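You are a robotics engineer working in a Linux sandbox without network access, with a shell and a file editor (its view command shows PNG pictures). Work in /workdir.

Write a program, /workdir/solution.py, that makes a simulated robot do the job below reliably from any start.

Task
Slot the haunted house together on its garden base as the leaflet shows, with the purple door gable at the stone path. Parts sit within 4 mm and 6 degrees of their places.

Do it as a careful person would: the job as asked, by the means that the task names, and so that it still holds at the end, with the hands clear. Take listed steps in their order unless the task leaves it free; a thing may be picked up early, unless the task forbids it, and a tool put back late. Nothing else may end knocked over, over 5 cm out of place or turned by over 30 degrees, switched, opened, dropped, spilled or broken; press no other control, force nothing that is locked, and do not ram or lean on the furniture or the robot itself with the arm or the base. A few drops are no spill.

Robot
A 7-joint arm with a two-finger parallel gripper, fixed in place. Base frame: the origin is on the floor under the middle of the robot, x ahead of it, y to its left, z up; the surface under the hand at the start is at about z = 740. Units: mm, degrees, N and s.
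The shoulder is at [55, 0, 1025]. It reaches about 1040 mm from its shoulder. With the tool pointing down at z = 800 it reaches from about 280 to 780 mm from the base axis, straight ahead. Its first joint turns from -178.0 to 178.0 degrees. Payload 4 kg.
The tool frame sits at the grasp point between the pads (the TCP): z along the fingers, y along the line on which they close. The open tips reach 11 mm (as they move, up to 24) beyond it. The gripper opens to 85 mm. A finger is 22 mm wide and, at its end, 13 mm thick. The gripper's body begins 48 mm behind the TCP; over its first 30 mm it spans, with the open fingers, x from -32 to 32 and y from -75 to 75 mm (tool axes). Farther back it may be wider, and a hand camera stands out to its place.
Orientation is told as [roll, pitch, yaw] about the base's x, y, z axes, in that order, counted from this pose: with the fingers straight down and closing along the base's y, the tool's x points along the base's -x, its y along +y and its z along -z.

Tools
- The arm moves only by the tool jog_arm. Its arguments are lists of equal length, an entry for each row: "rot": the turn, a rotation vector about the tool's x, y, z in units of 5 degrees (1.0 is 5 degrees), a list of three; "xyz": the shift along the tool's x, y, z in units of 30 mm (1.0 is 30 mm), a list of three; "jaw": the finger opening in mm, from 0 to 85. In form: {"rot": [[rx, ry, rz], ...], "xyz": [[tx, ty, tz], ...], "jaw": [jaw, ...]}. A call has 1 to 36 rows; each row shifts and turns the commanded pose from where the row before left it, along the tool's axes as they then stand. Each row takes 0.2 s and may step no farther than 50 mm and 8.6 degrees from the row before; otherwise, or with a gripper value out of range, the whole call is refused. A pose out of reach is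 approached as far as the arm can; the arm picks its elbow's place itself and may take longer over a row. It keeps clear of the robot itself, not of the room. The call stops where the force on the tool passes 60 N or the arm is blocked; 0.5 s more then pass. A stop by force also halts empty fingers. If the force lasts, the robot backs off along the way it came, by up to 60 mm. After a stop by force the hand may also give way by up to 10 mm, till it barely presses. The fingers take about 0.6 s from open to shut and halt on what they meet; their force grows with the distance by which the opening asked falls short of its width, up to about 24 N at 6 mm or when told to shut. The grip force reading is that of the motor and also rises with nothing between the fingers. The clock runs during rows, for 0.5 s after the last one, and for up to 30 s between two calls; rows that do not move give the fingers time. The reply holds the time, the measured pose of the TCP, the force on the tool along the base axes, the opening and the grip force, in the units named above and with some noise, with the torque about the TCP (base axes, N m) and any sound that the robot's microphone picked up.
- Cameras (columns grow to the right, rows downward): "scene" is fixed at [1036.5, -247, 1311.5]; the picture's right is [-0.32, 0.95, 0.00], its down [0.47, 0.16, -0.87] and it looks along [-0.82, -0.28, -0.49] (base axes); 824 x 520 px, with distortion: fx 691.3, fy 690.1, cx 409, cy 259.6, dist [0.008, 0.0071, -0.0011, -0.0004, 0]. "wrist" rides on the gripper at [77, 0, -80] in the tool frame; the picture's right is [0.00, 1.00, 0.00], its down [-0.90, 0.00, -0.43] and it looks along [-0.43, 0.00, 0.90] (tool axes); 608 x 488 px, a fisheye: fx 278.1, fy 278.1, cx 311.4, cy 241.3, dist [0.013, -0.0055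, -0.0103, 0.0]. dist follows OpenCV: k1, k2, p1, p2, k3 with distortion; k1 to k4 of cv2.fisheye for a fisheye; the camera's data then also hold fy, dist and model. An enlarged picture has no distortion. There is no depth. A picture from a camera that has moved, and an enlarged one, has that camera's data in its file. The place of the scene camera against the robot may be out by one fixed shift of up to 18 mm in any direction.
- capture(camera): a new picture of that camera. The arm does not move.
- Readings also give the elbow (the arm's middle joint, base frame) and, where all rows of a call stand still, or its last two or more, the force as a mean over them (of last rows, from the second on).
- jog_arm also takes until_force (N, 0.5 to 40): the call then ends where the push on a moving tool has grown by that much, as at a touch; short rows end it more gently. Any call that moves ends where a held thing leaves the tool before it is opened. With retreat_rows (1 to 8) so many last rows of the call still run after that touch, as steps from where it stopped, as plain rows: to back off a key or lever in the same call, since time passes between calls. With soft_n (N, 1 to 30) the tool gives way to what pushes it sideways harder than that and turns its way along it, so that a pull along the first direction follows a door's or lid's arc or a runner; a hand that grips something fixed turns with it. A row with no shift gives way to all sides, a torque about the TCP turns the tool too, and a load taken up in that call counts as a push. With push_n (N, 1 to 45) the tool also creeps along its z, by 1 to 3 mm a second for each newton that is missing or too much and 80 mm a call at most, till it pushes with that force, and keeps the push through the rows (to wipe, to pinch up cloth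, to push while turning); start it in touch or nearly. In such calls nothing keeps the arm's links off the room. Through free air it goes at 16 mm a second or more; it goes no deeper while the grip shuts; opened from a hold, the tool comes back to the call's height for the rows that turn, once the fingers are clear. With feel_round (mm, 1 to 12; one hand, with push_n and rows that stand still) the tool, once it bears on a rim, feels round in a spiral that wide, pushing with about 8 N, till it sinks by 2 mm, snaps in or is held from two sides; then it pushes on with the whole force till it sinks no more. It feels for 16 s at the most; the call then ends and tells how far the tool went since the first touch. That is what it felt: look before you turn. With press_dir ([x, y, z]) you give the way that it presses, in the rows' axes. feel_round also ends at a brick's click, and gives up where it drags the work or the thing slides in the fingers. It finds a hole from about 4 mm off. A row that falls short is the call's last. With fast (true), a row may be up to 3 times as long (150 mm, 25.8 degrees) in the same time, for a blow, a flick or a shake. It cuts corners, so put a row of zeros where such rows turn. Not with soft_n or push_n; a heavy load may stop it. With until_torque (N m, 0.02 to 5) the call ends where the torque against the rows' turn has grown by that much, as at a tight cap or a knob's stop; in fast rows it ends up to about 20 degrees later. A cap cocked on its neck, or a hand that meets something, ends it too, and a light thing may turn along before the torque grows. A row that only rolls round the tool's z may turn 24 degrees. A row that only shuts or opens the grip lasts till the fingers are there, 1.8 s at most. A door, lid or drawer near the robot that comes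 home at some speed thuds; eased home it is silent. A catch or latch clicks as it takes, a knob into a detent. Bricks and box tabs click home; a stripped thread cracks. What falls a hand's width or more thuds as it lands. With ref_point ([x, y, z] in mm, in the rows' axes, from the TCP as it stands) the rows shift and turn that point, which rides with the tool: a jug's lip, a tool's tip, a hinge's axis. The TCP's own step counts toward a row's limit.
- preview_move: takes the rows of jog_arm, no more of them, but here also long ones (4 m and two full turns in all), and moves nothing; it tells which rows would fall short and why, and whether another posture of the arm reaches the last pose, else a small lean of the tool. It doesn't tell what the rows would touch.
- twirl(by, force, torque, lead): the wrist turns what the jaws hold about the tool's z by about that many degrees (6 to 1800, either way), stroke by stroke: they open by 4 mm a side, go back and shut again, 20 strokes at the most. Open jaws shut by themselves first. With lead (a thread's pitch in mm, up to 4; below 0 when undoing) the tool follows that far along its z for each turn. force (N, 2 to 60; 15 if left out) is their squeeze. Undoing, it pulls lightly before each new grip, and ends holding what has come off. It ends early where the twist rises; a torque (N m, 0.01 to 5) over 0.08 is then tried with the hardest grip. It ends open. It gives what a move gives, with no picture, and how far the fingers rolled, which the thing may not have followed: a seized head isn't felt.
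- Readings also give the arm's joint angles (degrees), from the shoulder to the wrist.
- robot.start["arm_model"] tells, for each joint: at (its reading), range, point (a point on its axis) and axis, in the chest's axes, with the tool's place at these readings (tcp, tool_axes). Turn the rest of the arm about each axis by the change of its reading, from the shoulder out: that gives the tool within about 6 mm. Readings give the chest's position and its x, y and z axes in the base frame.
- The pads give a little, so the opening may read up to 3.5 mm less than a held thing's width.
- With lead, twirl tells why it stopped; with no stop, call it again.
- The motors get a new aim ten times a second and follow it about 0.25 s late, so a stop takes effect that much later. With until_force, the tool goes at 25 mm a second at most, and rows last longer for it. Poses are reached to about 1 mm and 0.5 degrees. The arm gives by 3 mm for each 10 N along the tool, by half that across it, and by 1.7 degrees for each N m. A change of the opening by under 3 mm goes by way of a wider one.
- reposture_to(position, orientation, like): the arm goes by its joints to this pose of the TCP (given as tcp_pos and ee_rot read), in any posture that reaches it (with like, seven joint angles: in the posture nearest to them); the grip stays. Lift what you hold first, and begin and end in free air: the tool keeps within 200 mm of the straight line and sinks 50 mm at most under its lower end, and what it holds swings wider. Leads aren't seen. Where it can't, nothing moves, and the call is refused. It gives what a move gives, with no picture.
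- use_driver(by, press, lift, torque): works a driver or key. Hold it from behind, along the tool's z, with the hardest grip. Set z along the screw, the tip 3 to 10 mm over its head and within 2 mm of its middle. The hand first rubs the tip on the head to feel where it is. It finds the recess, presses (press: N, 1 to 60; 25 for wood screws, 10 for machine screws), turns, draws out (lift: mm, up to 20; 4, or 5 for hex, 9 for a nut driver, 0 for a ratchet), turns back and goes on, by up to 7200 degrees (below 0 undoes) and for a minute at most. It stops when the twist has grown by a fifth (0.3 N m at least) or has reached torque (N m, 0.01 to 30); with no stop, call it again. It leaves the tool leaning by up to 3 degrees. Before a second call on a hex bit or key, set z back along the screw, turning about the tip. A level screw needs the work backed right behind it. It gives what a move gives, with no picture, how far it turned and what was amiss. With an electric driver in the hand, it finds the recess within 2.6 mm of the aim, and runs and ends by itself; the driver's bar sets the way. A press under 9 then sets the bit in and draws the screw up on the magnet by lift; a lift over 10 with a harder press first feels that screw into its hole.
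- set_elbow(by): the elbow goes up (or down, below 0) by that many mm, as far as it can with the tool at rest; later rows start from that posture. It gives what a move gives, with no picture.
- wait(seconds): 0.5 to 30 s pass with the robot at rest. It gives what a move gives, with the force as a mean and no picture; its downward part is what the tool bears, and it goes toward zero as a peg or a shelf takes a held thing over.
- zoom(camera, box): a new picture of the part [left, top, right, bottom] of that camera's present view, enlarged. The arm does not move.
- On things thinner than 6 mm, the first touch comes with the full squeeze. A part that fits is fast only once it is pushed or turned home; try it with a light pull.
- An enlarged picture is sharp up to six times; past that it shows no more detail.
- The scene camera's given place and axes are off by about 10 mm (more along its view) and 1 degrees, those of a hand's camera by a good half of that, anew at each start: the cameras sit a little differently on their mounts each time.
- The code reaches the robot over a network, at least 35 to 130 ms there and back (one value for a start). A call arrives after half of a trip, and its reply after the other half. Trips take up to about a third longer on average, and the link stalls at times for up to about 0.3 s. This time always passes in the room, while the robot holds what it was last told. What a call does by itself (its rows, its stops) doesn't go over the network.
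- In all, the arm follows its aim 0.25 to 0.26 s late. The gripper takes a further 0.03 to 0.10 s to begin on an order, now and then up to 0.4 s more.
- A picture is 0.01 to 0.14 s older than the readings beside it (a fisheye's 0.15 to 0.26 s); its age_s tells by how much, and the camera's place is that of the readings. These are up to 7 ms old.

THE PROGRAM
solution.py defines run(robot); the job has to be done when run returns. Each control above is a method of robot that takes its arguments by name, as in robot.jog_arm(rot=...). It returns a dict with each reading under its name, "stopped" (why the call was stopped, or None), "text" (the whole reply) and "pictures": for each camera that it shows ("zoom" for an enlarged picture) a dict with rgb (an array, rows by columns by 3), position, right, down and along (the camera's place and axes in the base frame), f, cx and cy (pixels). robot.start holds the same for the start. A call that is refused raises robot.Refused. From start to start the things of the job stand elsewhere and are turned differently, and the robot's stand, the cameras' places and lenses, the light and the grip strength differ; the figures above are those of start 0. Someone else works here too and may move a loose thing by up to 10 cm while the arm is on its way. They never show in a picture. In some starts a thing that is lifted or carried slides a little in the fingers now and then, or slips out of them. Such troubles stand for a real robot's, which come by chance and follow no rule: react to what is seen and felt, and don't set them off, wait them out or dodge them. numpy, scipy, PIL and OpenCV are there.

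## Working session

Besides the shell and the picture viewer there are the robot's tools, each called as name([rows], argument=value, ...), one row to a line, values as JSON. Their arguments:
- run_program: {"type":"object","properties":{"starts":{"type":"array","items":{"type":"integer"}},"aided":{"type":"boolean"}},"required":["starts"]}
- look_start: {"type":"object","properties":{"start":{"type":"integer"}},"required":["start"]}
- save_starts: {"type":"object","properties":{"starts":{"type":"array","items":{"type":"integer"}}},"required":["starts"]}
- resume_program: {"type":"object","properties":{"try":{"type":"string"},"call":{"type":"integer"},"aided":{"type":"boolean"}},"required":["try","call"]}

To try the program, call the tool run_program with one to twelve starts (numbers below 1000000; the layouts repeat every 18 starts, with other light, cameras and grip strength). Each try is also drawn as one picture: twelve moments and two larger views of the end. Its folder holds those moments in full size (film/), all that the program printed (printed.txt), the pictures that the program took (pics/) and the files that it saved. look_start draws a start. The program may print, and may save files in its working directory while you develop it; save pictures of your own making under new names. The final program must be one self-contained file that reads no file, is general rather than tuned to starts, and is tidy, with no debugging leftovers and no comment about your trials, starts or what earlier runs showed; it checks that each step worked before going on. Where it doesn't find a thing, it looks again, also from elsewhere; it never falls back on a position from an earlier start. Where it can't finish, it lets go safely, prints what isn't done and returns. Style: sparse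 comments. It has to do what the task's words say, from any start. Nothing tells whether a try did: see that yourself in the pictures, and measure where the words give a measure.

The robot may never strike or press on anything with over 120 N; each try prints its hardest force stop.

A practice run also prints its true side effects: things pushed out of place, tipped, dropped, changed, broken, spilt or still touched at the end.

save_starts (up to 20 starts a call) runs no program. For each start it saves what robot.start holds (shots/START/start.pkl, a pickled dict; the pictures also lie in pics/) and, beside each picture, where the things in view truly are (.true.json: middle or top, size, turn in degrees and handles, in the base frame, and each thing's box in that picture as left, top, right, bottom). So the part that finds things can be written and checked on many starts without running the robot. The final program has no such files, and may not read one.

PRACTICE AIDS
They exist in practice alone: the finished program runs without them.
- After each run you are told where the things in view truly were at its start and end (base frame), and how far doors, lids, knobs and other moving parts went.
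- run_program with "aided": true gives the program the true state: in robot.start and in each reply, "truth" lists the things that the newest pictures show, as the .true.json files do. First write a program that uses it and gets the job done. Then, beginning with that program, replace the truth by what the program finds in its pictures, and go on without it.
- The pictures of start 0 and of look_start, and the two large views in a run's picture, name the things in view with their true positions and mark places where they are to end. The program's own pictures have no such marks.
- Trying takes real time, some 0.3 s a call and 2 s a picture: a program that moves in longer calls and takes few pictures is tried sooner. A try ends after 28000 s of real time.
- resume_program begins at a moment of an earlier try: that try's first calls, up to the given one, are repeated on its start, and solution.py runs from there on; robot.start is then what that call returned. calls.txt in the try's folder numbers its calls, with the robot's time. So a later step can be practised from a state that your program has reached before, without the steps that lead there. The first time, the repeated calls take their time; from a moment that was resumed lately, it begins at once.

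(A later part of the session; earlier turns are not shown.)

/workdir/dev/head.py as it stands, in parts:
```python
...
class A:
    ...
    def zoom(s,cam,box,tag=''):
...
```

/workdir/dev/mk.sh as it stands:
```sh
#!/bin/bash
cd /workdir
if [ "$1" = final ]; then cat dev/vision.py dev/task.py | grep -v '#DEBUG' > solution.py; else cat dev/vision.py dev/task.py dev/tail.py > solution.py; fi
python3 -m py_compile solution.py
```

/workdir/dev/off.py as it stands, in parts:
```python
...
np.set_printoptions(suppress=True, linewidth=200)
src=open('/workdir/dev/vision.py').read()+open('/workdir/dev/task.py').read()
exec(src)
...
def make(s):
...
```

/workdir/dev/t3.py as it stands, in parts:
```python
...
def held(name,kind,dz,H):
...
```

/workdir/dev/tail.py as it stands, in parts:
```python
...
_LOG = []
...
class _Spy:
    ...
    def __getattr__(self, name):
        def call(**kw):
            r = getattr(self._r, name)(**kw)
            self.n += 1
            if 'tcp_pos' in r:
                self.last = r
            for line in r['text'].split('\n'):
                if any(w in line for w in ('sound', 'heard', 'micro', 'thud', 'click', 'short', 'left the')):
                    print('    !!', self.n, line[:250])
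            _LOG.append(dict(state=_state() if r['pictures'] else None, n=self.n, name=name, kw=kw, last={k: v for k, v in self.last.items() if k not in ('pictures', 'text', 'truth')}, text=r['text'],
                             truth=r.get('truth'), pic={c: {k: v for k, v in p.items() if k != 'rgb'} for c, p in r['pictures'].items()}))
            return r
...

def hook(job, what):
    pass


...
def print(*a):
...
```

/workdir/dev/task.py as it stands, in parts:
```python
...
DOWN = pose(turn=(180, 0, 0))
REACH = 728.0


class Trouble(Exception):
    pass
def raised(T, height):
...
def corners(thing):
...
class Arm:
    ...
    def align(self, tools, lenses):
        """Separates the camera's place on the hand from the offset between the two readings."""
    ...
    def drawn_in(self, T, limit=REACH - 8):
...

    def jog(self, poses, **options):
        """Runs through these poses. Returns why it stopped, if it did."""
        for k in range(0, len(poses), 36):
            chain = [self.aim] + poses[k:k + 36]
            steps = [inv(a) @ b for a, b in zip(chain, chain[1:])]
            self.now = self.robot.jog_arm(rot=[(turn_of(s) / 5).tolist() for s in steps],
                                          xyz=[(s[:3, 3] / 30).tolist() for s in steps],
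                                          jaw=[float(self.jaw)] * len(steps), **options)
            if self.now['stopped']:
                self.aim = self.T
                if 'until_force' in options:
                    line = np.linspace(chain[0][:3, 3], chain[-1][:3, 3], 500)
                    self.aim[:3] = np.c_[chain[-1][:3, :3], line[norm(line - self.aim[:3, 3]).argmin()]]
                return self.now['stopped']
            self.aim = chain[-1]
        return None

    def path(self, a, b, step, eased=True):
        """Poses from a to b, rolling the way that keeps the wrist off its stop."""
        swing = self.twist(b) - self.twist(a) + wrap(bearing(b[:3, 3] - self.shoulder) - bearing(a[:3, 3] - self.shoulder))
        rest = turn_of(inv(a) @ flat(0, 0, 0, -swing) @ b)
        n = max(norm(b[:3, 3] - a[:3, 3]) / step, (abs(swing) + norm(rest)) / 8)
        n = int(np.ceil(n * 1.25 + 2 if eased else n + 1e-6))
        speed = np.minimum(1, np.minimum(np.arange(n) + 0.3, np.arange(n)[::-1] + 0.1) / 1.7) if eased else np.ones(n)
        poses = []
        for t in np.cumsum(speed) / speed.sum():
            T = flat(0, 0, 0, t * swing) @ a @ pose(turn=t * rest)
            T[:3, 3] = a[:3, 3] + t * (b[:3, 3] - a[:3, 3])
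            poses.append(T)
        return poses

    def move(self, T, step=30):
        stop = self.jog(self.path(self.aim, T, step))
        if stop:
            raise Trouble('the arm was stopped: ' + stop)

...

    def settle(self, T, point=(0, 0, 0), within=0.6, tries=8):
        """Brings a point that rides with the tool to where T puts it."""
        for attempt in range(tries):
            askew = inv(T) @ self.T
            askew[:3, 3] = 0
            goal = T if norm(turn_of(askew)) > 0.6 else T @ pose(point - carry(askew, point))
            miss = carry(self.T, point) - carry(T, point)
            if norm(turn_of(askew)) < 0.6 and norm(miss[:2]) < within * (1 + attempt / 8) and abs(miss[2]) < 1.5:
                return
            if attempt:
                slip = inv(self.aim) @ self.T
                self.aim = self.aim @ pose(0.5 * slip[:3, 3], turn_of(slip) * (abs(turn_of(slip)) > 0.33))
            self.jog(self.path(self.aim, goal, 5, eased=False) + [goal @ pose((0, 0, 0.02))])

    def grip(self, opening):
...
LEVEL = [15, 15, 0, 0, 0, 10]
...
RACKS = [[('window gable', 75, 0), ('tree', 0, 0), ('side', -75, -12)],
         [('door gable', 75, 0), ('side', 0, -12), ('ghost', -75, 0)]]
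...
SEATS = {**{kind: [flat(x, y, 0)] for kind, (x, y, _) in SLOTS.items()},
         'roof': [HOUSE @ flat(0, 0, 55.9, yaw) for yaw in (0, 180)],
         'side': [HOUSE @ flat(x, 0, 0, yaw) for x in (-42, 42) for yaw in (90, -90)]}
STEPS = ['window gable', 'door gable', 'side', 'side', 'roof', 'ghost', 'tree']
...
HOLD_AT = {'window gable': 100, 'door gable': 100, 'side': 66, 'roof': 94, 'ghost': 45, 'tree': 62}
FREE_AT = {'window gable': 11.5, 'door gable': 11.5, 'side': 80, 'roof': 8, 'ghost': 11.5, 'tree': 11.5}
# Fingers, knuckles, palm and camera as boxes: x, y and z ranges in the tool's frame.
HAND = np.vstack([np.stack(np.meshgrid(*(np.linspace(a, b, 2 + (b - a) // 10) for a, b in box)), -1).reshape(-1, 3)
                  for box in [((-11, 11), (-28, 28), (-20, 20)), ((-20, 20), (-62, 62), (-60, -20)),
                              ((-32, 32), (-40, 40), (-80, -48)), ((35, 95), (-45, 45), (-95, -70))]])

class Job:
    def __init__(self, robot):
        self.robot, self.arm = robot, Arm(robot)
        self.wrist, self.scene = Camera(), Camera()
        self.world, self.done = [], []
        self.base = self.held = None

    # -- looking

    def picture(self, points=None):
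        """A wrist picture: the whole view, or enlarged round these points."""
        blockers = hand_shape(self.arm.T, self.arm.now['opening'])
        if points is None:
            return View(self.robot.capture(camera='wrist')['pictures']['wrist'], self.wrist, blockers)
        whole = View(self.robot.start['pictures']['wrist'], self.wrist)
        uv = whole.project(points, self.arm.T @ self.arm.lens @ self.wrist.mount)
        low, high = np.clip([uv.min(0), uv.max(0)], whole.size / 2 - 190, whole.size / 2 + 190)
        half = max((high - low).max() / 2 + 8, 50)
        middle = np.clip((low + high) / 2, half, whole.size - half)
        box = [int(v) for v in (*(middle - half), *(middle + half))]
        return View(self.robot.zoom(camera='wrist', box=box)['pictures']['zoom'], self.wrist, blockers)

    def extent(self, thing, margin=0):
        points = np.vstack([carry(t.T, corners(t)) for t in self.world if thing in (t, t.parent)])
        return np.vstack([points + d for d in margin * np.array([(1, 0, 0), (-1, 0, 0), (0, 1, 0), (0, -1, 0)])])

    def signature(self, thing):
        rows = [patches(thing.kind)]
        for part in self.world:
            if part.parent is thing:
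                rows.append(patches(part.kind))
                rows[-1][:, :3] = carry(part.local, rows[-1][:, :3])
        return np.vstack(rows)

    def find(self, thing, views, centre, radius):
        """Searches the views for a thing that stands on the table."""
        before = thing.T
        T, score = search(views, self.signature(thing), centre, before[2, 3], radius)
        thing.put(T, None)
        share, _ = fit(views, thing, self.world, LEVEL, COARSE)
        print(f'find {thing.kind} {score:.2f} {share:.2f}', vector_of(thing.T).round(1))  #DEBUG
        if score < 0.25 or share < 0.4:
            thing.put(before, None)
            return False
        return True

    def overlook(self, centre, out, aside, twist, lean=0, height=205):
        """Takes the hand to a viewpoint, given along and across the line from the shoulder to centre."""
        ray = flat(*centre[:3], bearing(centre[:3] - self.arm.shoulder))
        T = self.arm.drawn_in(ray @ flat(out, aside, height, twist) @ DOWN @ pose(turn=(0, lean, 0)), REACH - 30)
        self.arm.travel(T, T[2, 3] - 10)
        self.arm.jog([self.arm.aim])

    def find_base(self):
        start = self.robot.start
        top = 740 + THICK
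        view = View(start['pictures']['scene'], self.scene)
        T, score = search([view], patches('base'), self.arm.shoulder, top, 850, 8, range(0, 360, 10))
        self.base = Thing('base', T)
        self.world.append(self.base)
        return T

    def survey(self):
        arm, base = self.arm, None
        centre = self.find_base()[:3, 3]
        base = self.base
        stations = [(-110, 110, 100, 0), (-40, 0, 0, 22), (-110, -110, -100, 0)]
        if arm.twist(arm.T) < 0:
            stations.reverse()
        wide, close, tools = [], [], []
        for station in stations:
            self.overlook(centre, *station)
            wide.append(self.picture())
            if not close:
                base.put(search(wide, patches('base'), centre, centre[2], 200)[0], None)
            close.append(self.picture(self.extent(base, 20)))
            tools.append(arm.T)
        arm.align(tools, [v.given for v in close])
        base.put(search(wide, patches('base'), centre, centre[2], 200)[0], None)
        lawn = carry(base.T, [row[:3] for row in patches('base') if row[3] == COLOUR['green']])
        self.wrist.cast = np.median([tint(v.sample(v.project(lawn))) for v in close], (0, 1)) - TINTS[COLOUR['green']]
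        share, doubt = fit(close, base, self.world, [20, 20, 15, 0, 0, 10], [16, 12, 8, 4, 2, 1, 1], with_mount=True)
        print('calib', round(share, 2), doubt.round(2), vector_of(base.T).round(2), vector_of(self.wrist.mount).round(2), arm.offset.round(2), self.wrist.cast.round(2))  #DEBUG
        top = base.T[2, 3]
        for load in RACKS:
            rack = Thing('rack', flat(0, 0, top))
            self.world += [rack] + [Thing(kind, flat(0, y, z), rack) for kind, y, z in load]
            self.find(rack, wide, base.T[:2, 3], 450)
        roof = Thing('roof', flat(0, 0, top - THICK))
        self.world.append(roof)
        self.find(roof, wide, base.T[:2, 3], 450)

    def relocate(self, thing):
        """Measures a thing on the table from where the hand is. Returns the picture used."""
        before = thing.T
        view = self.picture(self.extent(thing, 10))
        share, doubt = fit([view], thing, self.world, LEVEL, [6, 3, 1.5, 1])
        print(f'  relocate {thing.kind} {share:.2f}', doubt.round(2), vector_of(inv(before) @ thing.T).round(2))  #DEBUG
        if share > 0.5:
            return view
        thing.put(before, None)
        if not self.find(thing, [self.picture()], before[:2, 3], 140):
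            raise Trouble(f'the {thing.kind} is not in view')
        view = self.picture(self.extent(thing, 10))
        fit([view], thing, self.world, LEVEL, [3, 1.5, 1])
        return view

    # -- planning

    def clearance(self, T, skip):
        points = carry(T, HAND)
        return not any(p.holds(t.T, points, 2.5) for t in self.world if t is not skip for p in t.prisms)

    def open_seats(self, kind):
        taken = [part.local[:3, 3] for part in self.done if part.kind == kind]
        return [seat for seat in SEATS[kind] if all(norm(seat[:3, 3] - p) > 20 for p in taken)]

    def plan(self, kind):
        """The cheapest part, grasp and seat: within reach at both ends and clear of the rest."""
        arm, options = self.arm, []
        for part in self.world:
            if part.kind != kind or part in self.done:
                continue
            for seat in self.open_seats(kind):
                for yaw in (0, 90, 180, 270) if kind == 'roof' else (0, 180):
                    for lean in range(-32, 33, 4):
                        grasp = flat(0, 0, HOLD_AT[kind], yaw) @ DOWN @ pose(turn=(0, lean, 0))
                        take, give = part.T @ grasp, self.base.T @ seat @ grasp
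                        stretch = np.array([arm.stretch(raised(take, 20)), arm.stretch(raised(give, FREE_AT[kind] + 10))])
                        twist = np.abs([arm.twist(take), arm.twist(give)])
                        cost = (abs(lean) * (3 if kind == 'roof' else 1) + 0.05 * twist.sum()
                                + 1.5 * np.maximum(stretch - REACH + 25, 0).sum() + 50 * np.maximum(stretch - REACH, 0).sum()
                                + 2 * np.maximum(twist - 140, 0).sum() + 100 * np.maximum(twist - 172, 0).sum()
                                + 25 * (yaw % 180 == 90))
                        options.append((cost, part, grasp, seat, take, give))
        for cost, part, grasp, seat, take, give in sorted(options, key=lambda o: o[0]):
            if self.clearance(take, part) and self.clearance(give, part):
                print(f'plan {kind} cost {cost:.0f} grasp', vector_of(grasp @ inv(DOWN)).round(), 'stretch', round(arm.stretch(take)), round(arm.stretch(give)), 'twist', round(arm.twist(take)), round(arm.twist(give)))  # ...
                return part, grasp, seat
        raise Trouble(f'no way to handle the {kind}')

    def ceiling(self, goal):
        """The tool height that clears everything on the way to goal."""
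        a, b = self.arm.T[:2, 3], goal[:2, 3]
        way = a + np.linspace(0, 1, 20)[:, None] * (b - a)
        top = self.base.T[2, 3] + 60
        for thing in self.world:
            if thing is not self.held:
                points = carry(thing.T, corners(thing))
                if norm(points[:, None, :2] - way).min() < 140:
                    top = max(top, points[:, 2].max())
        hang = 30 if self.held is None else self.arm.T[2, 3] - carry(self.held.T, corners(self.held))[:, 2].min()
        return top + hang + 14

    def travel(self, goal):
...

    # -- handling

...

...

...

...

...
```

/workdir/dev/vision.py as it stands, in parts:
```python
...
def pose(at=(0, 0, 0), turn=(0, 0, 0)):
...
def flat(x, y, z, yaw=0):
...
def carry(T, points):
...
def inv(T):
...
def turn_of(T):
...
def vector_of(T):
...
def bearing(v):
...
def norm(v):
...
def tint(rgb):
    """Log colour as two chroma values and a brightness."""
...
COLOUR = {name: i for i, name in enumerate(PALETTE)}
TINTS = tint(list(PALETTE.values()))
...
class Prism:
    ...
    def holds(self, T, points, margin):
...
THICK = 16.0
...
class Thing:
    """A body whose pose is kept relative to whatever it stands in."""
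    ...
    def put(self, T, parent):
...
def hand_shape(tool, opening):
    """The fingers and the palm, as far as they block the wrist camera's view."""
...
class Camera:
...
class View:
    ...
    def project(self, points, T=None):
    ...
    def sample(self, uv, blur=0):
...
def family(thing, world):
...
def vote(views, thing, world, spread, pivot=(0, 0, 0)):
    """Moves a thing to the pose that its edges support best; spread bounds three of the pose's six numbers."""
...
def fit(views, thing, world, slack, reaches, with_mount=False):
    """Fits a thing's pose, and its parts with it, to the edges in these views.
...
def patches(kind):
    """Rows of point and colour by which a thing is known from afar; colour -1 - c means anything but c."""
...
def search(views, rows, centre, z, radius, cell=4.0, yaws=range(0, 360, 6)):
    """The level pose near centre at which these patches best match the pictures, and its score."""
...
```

```bash
cd /workdir && cp dev/task.py dev/task_v1.py && python3 - <<'E'
s=open('dev/task.py').read()

old=s[s.index("    def jog(self, poses"):s.index("    def path(self, a, b")]
new='''    def jog(self, poses, **options):
        """Runs through these poses. Returns why it stopped, if it did."""
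        for k in range(0, len(poses), 36):
            chain = [self.aim] + poses[k:k + 36]
            steps = [inv(a) @ b for a, b in zip(chain, chain[1:])]
            self.now = self.robot.jog_arm(rot=[(turn_of(s) / 5).tolist() for s in steps],
                                          xyz=[(s[:3, 3] / 30).tolist() for s in steps],
                                          jaw=[float(self.jaw)] * len(steps), **options)
            stop, self.aim = self.now['stopped'], chain[-1]
            if 'push_n' in options:
                self.aim = self.T @ pose(-GIVE * (self.now['contact_force'] @ self.T[:3, :3]))
            elif stop and 'as much as was asked' in stop:
                line = np.linspace(chain[0][:3, 3], chain[-1][:3, 3], 1000)
                self.aim = pose(line[norm(line - self.T[:3, 3]).argmin()] - self.aim[:3, 3]) @ self.aim
            elif stop or norm(self.T[:3, 3] - self.aim[:3, 3]) > 8:
                self.aim = self.T
            if stop:
                return stop
        return None

'''
s=s.replace(old,new)

old=s[s.index("    def move(self, T, step=30):"):s.index("    def settle(self")]
new='''    def follow(self, poses):
        stop = self.jog(poses + poses[-1:])
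        if stop:
            raise Trouble('the arm was ' + stop)

    def move(self, T, step=30):
        self.follow(self.path(self.aim, T, step))

    def travel(self, T):
        """Rises to the height of T and goes across, or goes across first if T is lower."""
        rise = T[2, 3] - self.aim[2, 3]
        corner = raised(self.aim, rise) if rise > 0 else raised(T, -rise)
        legs = [(self.aim, corner), (corner, T)] if abs(rise) > 4 else [(self.aim, T)]
        limit = max(REACH - 8, min(self.stretch(self.aim), REACH), min(self.stretch(T), REACH))
        self.follow([self.drawn_in(P, limit) for a, b in legs for P in self.path(a, b, 40)])

    def creep(self, T, force, step=5):
        """Goes straight to T unless something is touched first. Returns whether it was."""
        stop = self.jog(self.path(self.aim, T, step, eased=False), until_force=force)
        if stop and 'as much as was asked' not in stop:
            raise Trouble('the arm was ' + stop)
        return bool(stop)

'''
s=s.replace(old,new)
s=s.replace("n = int(np.ceil(n * 1.25 + 2 if eased else n + 1e-6))","n = int(n * 1.25 + 3 if eased else n + 1)")
s=s.replace("REACH = 728.0\n","REACH = 728.0\nGIVE = np.array([0.15, 0.15, 0.3])\nTIPS = pose((0, 0, -25))\n")

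s=s[:s.index("class Job:")]+'''class Job:
    def __init__(self, robot):
        self.robot, self.arm = robot, Arm(robot)
        self.wrist, self.scene = Camera(), Camera()
        self.world, self.done = [], []
        self.base = self.held = None

    # -- looking

    def picture(self, points=None):
        """A wrist picture: the whole view, or enlarged round these points."""
        blockers = hand_shape(self.arm.T, self.arm.now['opening'])
        if points is None:
            return View(self.robot.capture(camera='wrist')['pictures']['wrist'], self.wrist, blockers)
        whole = View(self.robot.start['pictures']['wrist'], self.wrist)
        uv = whole.project(points, self.arm.T @ self.arm.lens @ self.wrist.mount)
        low, high = np.clip([uv.min(0), uv.max(0)], whole.size / 2 - 190, whole.size / 2 + 190)
        half = max((high - low).max() / 2 + 8, 50)
        middle = np.clip((low + high) / 2, half, whole.size - half)
        box = [int(v) for v in (*(middle - half), *(middle + half))]
        return View(self.robot.zoom(camera='wrist', box=box)['pictures']['zoom'], self.wrist, blockers)

    def close_up(self, thing, margin=10):
        points = np.vstack([carry(t.T, corners(t)) for t in family(thing, self.world)])
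        return self.picture(np.vstack([points + margin * d for d in np.r_[np.eye(3)[:2], -np.eye(3)[:2]]]))

    def signature(self, thing):
        rows = [patches(t.kind) for t in family(thing, self.world)]
        for part, some in zip(family(thing, self.world), rows):
            some[:, :3] = carry(inv(thing.T) @ part.T, some[:, :3])
        return np.vstack(rows)

    def refine(self, thing, views, rough=True):
        for spread in (14, 5) if rough else (5,):
            vote(views, thing, self.world, [spread, spread, 0, 0, 0, 0.6 * spread])
        return fit(views, thing, self.world, LEVEL, [2, 1.5, 1, 1])[0]

    def find(self, thing, views, centre, radius):
        """Searches the views for a thing that stands on the table."""
        before = thing.T
        thing.local, score = search(views, self.signature(thing), centre, before[2, 3], radius)
        share = self.refine(thing, views)
        print(f'find {thing.kind} {score:.2f} {share:.2f}', vector_of(thing.T).round(1))  #DEBUG
        if score < 0.2 or share < 0.45:
            thing.local = before
        return thing.local is not before

    def overlook(self, centre, out, aside, twist, lean=0, height=205):
        """Takes the hand to a viewpoint, given along and across the line from the shoulder to centre."""
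        ray = flat(*centre[:3], bearing(centre[:3] - self.arm.shoulder))
        T = ray @ flat(out, aside, height, twist) @ DOWN @ pose(turn=(0, lean, 0))
        self.arm.travel(self.arm.drawn_in(raised(T, max(0, self.ceiling() - T[2, 3])), REACH - 30))

    def survey(self):
        arm, top = self.arm, 740 + THICK
        view = View(self.robot.start['pictures']['scene'], self.scene)
        base = self.base = Thing('base', search([view], patches('base'), arm.shoulder, top, 850, 8, range(0, 360, 10))[0])
        self.world.append(base)
        for attempt in range(4):
            centre = base.T[:3, 3]
            stations = [(-110, 110, 100, 0), (-40, 0, 0, 22), (-110, -110, -100, 0)]
            wide, close, tools = [], [], []
            for station in stations[::1 if arm.twist(arm.T) > 0 else -1]:
                self.overlook(centre, *station)
                wide.append(self.picture())
                if not close:
                    base.local = search(wide, patches('base'), centre, top, 200)[0]
                close.append(self.close_up(base, 20))
                tools.append(arm.T)
            arm.align(tools, [v.given for v in close])
            base.local = search(wide, patches('base'), centre, top, 200)[0]
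            lawn = carry(base.T, [row[:3] for row in patches('base') if row[3] == COLOUR['green']])
            self.wrist.cast = np.median([tint(v.sample(v.project(lawn))) for v in close], (0, 1)) - TINTS[COLOUR['green']]
            share, doubt = fit(close, base, self.world, [20, 20, 15, 0, 0, 10], [16, 12, 8, 4, 2, 1, 1], with_mount=True)
            print('calib', round(share, 2), doubt.round(2), vector_of(base.T).round(2), vector_of(self.wrist.mount).round(2), arm.offset.round(2), self.wrist.cast.round(2))  #DEBUG
            if share > 0.8:
                break
            self.wrist.mount, self.wrist.cast = np.eye(4), 0
            base.local = search(wide[-1:], patches('base'), centre, top, 250)[0]
        else:
            raise Trouble('the garden base was not found')
        top = base.T[2, 3]
        for kind, load in [('rack', load) for load in RACKS] + [('roof', [])]:
            thing = Thing(kind, flat(*base.T[:2, 3], top - THICK * (kind == 'roof')))
            self.world += [thing] + [Thing(part, flat(0, y, z), thing) for part, y, z in load]
            if not self.find(thing, wide, base.T[:2, 3], 450):
                self.seek(thing, 450)

    def seek(self, thing, radius):
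        """Looks for a thing from several viewpoints round its last known place."""
        centre = thing.T[:3, 3]
        for out, aside in [(-0.4, 0), (-0.3, 0.5), (-0.3, -0.5), (-0.8, 0), (0, 0.9), (0, -0.9)]:
            self.overlook(centre, out * radius, aside * radius, np.clip(self.arm.twist(self.arm.T), -90, 90), height=240)
            if self.find(thing, [self.picture()], centre, radius):
                return
        raise Trouble(f'the {thing.kind} was not found')

    def relocate(self, thing):
        """Measures a thing on the table again. Returns whether it was about where it was expected."""
        before = thing.T
        share = self.refine(thing, [self.close_up(thing)], rough=False)
        print(f'  relocate {thing.kind} {share:.2f}', vector_of(inv(before) @ thing.T).round(2))  #DEBUG
        if share > 0.5:
            return True
        thing.local = before
        if not self.find(thing, [self.picture()], before[:2, 3], 140):
            self.seek(thing, 180)
            return False
        change = vector_of(inv(before) @ thing.T)
        return norm(change[:3]) < 6 and norm(change[3:]) < 4

    # -- planning

    def clearance(self, T, skip):
        points = carry(T, HAND)
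        return not any(p.holds(t.T, points, 2.5) for t in self.world if t is not skip for p in t.prisms)

    def strain(self, T):
        """A cost that grows towards the limits of the arm's reach and of its wrist's roll."""
        stretch, twist = self.arm.stretch(T), abs(self.arm.twist(T))
        return (1.5 * max(stretch - REACH + 25, 0) + 10 * max(stretch - REACH, 0)
                + 0.05 * twist + 2 * max(twist - 140, 0) + 100 * max(twist - 170, 0))

    def open_seats(self, kind):
        taken = [part.local[:3, 3] for part in self.done if part.kind == kind]
        return [seat for seat in SEATS[kind] if all(norm(seat[:3, 3] - p) > 20 for p in taken)]

    def plan(self, kind):
        """The easiest part, grasp and seat that keep the hand clear at both ends."""
        options = []
        for part in self.world:
            for seat in self.open_seats(kind) if part.kind == kind and part not in self.done else []:
                for yaw in (0, 90, 180, 270) if kind == 'roof' else (0, 180):
                    for lean in range(-32, 33, 4):
                        grasp = flat(0, 0, HOLD_AT[kind], yaw) @ DOWN @ pose(turn=(0, lean, 0))
                        take, give = part.T @ grasp, self.base.T @ seat @ grasp
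                        cost = (abs(lean) * (3 if kind == 'roof' else 1) + 25 * (yaw % 180 == 90)
                                + self.strain(raised(take, 20)) + self.strain(raised(give, FREE_AT[kind] + 12)))
                        options.append((cost, part, grasp, seat, take, give))
        for cost, part, grasp, seat, take, give in sorted(options, key=lambda o: o[0]):
            if self.clearance(take, part) and self.clearance(give, part):
                print(f'plan {kind} cost {cost:.0f} grasp', vector_of(grasp @ inv(DOWN)).round(), 'stretch', round(self.arm.stretch(take)), round(self.arm.stretch(give)), 'twist', round(self.arm.twist(take)), round(self.arm.twist(give)))  #DEBUG
                return part, grasp, seat
        raise Trouble(f'there is no room for the hand at the {kind}')

    def ceiling(self):
        """The tool height at which the hand and its load clear everything on the table."""
        top = max([self.base.T[2, 3] + 122] + [carry(t.T, corners(t))[:, 2].max() for t in self.world if t is not self.held])
        hang = 30 if self.held is None else self.arm.T[2, 3] - carry(self.held.T, corners(self.held))[:, 2].min()
        return top + hang + 14

    def over(self, T):
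        return self.arm.drawn_in(raised(T, max(0, self.ceiling() - T[2, 3])))

    # -- handling

    def approach(self, stand, local, rise):
        """Comes down to rise above a tool pose that is given on a stand. False if the stand has been moved."""
        arm = self.arm
        arm.travel(self.over(raised(stand.T @ local, rise)))
        if not self.relocate(stand):
            return False
        goal = arm.drawn_in(raised(stand.T @ local, rise), REACH)
        if arm.aim[2, 3] - goal[2, 3] < 8:
            return True
        if arm.creep(goal, 5):
            arm.travel(self.over(goal))
            return False
        return self.relocate(stand)

    def draw_near(self, stand, T):
        """If the tool pose T on a stand is out of reach, slides the stand closer under the fingertips."""
        arm = self.arm
        if arm.stretch(T) <= REACH or stand.kind == 'roof':
            return False
        shift = arm.drawn_in(T, REACH - 8)[:3, 3] - T[:3, 3]
        spots = [flat(x, y, 0, yaw) @ DOWN @ pose(turn=(0, lean, 0)) @ TIPS for yaw in (0, 90, 180, 270) for lean in (-24, -12, 0, 12, 24)
                 for x, y in FREE_SPOTS[stand.kind]]
        spots.sort(key=lambda s: self.strain(raised(stand.T @ s, 30)) + 0.3 * norm(s[:2, 3]) + 20 * norm(s[:2, 2]))
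        spot = next((s for s in spots if self.clearance(stand.T @ s, stand)), None)
        if spot is None or arm.stretch(stand.T @ spot) > REACH:
            raise Trouble(f'the {stand.kind} is out of reach')
        print('slide', stand.kind, shift.round(1), vector_of(spot @ inv(DOWN)).round())  #DEBUG
        arm.jaw = 0
        if self.approach(stand, spot, 70):
            if arm.creep(raised(stand.T @ spot, -5), 3, 4) and arm.T[2, 3] < (stand.T @ spot)[2, 3] + 6:
                goal = pose(shift * (1 + 3 / norm(shift))) @ arm.aim
                arm.jog([arm.aim] * 4 + arm.path(arm.aim, goal, max(2, norm(shift) / 30), eased=False), push_n=6)
                stand.local = pose(shift) @ stand.local
            arm.move(raised(arm.aim, 15), 8)
            arm.travel(self.over(arm.aim))
            self.relocate(stand)
        return True

    def pick(self, kind):
        arm = self.arm
        width = 20 if kind == 'roof' else 4
        for _ in range(10):
            part, grasp, seat = self.plan(kind)
            stand = part.parent or part
            if (self.draw_near(self.base, raised(self.base.T @ seat @ grasp, FREE_AT[kind] + 12))
                    or self.draw_near(stand, raised(part.T @ grasp, 20))):
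                continue
            arm.jaw = width + 28
            if self.approach(stand, inv(stand.T) @ part.T @ grasp, corners(part)[:, 2].max() - HOLD_AT[kind] + 36):
                break
        else:
            raise Trouble(f'the {kind} could not be approached')
        goal = part.T @ grasp
        if arm.creep(goal, 6):
            raise Trouble(f'something is in the way over the {kind}')
        arm.settle(goal, within=0.8, tries=5)
        opening = arm.grip(0)
        print('  grip', opening, arm.now['gripper_force'], vector_of(inv(goal) @ arm.T).round(2))  #DEBUG
        if abs(opening - width) > 0.25 * width + 0.5:
            raise Trouble(f'the grip missed the {kind}')
        self.held, self.home = part, (part.parent, part.local)
        part.put(part.T, arm)
        part.local = self.between_pads(part.local)
        self.measure_hold()
        arm.creep(raised(arm.aim, 17), 8, 4)
        return part, seat

    def between_pads(self, hold):
        """The nearest pose in the hand that the flat pads allow."""
        k = np.argmax(abs(hold[1, :2]))
        square = np.cross(hold[:3, k] * np.sign(hold[1, k]), (0, 1, 0))
        centre = carry(hold, (0, 0, HOLD_AT[self.held.kind]))
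        return pose(centre * (1, 0, 1), np.degrees(square)) @ pose(-centre) @ hold

    def measure_hold(self):
        part = self.held
        if self.arm.now['opening'] < 2:
            raise Trouble(f'the {part.kind} slipped out of the fingers')
        before = part.local
        points = corners(part)
        view = self.picture(carry(part.T, points[carry(part.local, points)[:, 0] > 5]))
        slack = [3, 3, 3, 3, 3, 3] if part.kind == 'roof' else [3, 0.3, 3, 0.3, 3, 0.3]
        share, doubt = fit([view], part, self.world, slack, [3, 1.5, 0.7, 0.5, 0.5])
        print(f'  hold {share:.2f}', doubt.round(2), vector_of(inv(before) @ part.local).round(2))  #DEBUG
        hook(self, 'hold')  #DEBUG
        return share

    def insert(self, part, stand, seat):
        arm, kind = self.arm, part.kind
        free, tip = FREE_AT[kind], (0, 0, corners(part)[:, 2].min())
        nudges = [0, 0, 0.8, -0.8, 1.5, -1.5, 0, 0]
        near = False
        for _ in range(14):
            near = self.relocate(stand) if near else self.approach(stand, seat @ inv(part.local), free + 12)
            if not near:
                continue
            self.measure_hold()
            goal = stand.T @ seat @ pose((0, nudges.pop(0), 0)) @ inv(part.local)
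            if arm.stretch(raised(goal, free + 3)) > REACH + 4:
                raise Trouble(f'the place of the {kind} is out of reach')
            arm.move(raised(goal, free + 3))
            arm.settle(raised(goal, free + 3), carry(part.local, tip))
            print('  entry', carry(inv(stand.T @ seat) @ part.T, tip).round(2), turn_of(inv(stand.T @ seat) @ part.T).round(2))  #DEBUG
            bottom = raised(arm.aim, goal[2, 3] - arm.T[2, 3])
            touched = free > 30 and arm.creep(raised(bottom, 12), 4, 3) or arm.creep(raised(bottom, -3), 4, 1.5)
            error = vector_of(inv(stand.T @ seat) @ part.T)
            print('  down', touched, error.round(2), arm.now['contact_force'])  #DEBUG
            if touched and error[2] < 2:
                near = self.relocate(stand)
                self.measure_hold()
                error = vector_of(inv(stand.T @ seat) @ part.T)
                print('  seated', near, error.round(2))  #DEBUG
                if near and norm(error[:3]) < 3.5:
                    return
            arm.move(raised(arm.aim, goal[2, 3] + free + 12 - arm.aim[2, 3]), 8)
            if not nudges:
                break
        raise Trouble(f'the {kind} would not go in')

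    def release(self, stand, seat):
        arm, part = self.arm, self.held
        part.parent, part.local, self.held = stand, seat, None
        arm.grip(arm.now['opening'] + 20)
        arm.move(arm.drawn_in(raised(arm.aim, corners(part)[:, 2].max() - HOLD_AT[part.kind] + 40), REACH), 15)

    def check(self, part, seat):
        arm = self.arm
        across = part.T[:3, 1] * np.sign(part.T[:3, 1] @ (arm.shoulder - part.T[:3, 3]))
        arm.travel(self.over(pose(60 * across) @ arm.aim))
        self.relocate(self.base)
        share, doubt = fit([self.close_up(part)], part, self.world, [1, 1, 1, 2, 1, 1], [3, 1.5, 1, 1])
        print(f'  check {share:.2f}', doubt.round(2), vector_of(inv(seat) @ part.local).round(2))  #DEBUG
        self.done.append(part)

    def build(self):
        self.survey()
        for kind in STEPS:
            part, seat = self.pick(kind)
            self.insert(part, self.base, seat)
            self.release(self.base, seat)
            self.check(part, seat)
        self.overlook(self.base.T[:3, 3], -150, 0, 0, height=260)


def run(robot):
    job = Job(robot)
    try:
        job.build()
    except Trouble as trouble:
        print('Not done:', trouble)
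'''
s=s.replace("# Fingers, knuckles","""FREE_SPOTS = {'base': [(0, 15), (30, -10), (60, -10), (85, -10), (10, -55), (-60, -55), (60, 62)],
              'rack': [(x, y) for x in (-35, 0, 35) for y in (-50, -37, 37, 50)]}
# Fingers, knuckles""")
open('dev/task.py','w').write(s)

s=open('dev/tail.py').read()
s=s.replace("""def hook(job, what):
    pass
""","""_NAMES = {'tree': 'bare tree', 'side': 'house side', 'roof': 'house roof'}


def hook(job, what):
    truth = _LOG[-1]['truth']
    if truth and job.held:
        p = job.held
        c = corners(p)
        mid = carry(p.T, (c.min(0) + c.max(0)) / 2)
        ts = [t for t in truth if t['name'] == _NAMES.get(p.kind, p.kind)]
        if ts:
            t = min(ts, key=lambda t: norm(mid - t['centre']))
            d = (mid - job.arm.offset - t['centre']) @ p.T[:3, :3]
            tilt = np.degrees(np.arccos(min(1, p.T[2, 2])))
            print('     truth: est-true', d.round(1), 'tilt est/true', round(tilt, 1), t['tilt'], '<<<<<' if norm(d) > 2.2 or abs(tilt - t['tilt']) > 1.6 else '')
""")
s=s.replace("""            for line in r['text'].split('\\n'):
""","""            if r.get('stopped') and 'as much as was asked' not in r['stopped']:
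                print('    !!', r['stopped'])
            for line in r['text'].split('\\n'):
""")
open('dev/tail.py','w').write(s)
E
dev/mk.sh; cat > dev/t6.py <<'E'
from off import *
for s in range(18):
    job,tr=make(s); print('layout',s)
    for kind in STEPS:
        for k in range(3):
            part,grasp,seat=job.plan(kind)
            hit=False
            for stand,T in ((job.base,raised(job.base.T@seat@grasp,FREE_AT[kind]+12)),(part.parent,raised(part.T@grasp,20))):
                if job.arm.stretch(T)>REACH:
                    sh=job.arm.drawn_in(T,REACH-8)[:3,3]-T[:3,3]; stand.local=pose(sh)@stand.local; print('   SLIDE',stand.kind,sh.round()); hit=True; break
            if not hit: break
        part.parent,part.local=job.base,seat; job.done.append(part)
E
cd dev && time python3 t6.py | awk '/layout|SLIDE/{print;next} {if ($0 ~ /cost [0-9][0-9][0-9]/ || $0 ~ /cost [3-9][0-9] /) print}'
```

```text
layout 0
plan door gable cost 65 grasp [  0.   0. 100.  50.  -0. 173.] stretch 718 483 twist 75 53
layout 1
layout 2
layout 3
plan side cost 35 grasp [  0.   0.  66.   0.   0. 180.] stretch 397 703 twist 74 -31
layout 4
plan window gable cost 113 grasp [  0.   0. 100.   0.   0. 180.] stretch 729 703 twist 91 82
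   SLIDE rack [ 1. 13.  0.]
plan window gable cost 41 grasp [  0.   0. 100.   0.   0. 180.] stretch 716 703 twist 91 82
layout 5
layout 6
plan window gable cost 105 grasp [  0.   0. 100.   6.  -0. 180.] stretch 722 725 twist 99 81
   SLIDE base [-8.  6.  0.]
plan window gable cost 69 grasp [  0.   0. 100.   0.   0. 180.] stretch 719 718 twist 99 81
plan door gable cost 31 grasp [  0.   0. 100.  37.  -0. 176.] stretch 697 630 twist 66 80
layout 7
layout 8
plan side cost 298 grasp [  0.   0.  66.   0.   0. 180.] stretch 467 731 twist 83 -37
   SLIDE base [-14.  28.   0.]
plan side cost 31 grasp [  0.   0.  66.   0.   0. 180.] stretch 467 700 twist 83 -37
layout 9
layout 10
plan ghost cost 52 grasp [ 0.  0. 45. -0. -8.  0.] stretch 665 685 twist -158 -7
layout 11
plan window gable cost 54 grasp [  0.   0. 100.  37.  -0. 176.] stretch 586 713 twist 90 77
plan door gable cost 31 grasp [  0.   0. 100.  37.  -0. 176.] stretch 700 638 twist 54 75
plan side cost 43 grasp [  0.   0.  66.   0.   0. 180.] stretch 705 705 twist 50 -17
layout 12
plan door gable cost 71 grasp [  0.   0. 100.  50.  -0. 173.] stretch 722 567 twist 68 65
layout 13
layout 14
plan side cost 273 grasp [  0.   0.  66.   0.   0. 180.] stretch 481 729 twist 82 77
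   SLIDE base [-10.  27.   0.]
plan side cost 33 grasp [  0.   0.  66.   0.   0. 180.] stretch 481 700 twist 82 77
layout 15
plan window gable cost 360 grasp [  0.   0. 100.  44.  -0. 175.] stretch 654 749 twist 89 83
   SLIDE base [-4. 33.  0.]
plan window gable cost 52 grasp [  0.   0. 100.  13.  -0. 180.] stretch 648 721 twist 89 83
plan door gable cost 501 grasp [  0.   0. 100.  50.  -0. 173.] stretch 762 642 twist 73 82
   SLIDE rack [-18.  41.   0.]
plan door gable cost 65 grasp [  0.   0. 100.  50.  -0. 173.] stretch 717 642 twist 72 82
layout 16
plan window gable cost 484 grasp [  0.   0. 100.  50.  -0. 173.] stretch 715 758 twist 91 81
   SLIDE base [-5. 42.  0.]
plan window gable cost 66 grasp [  0.   0. 100.  19.  -0. 179.] stretch 704 723 twist 91 81
   SLIDE base [-2.  8.  0.]
plan window gable cost 51 grasp [  0.   0. 100.   6.  -0. 180.] stretch 702 721 twist 91 81
layout 17
plan window gable cost 61 grasp [  0.   0. 100.  25.  -0. 178.] stretch 704 718 twist 97 71
plan side cost 145 grasp [ 0.  0. 66.  0.  0.  0.] stretch 536 718 twist -80 -23
   SLIDE base [-5. 17.  0.]
plan side cost 31 grasp [ 0.  0. 66.  0.  0.  0.] stretch 536 700 twist -80 -23
real	0m6.760s
user	0m6.017s
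sys	0m0.259s
```

```bash
cd /workdir && python3 - <<'E'
s=open('dev/task.py').read()
s=s.replace("REACH = 728.0","REACH = 730.0")
s=s.replace("shift = arm.drawn_in(T, REACH - 8)[:3, 3] - T[:3, 3]","shift = arm.drawn_in(T, REACH - 6)[:3, 3] - T[:3, 3]")
s=s.replace("(1.5 * max(stretch - REACH + 25, 0) + 10 * max(stretch - REACH, 0)","(1.5 * max(stretch - REACH + 25, 0) + 10 * max(stretch - REACH, 0) + 50 * (stretch > REACH)")
s=s.replace("vector_of(grasp @ inv(DOWN)).round(), 'stretch'","'lean', round(np.degrees(np.arcsin(grasp[2, 0]))), 'stretch'")
s=s.replace("cost {cost:.0f} grasp'","cost {cost:.0f}'")
open('dev/task.py','w').write(s)
E
dev/mk.sh; sed -i 's/REACH-8/REACH-6/' dev/t6.py; cd dev; python3 t6.py | grep -E 'layout|SLIDE' | tr '\n' ' '
```

```text
layout 0 layout 1 layout 2 layout 3 layout 4    SLIDE rack [1. 9. 0.] layout 5 layout 6 layout 7 layout 8    SLIDE base [-12.  24.   0.] layout 9 layout 10 layout 11 layout 12 layout 13 layout 14    SLIDE base [-9. 23.  0.] layout 15    SLIDE base [-4. 29.  0.]    SLIDE rack [-17.  38.   0.] layout 16    SLIDE base [-4. 38.  0.] layout 17    SLIDE base [-4. 13.  0.] 
```

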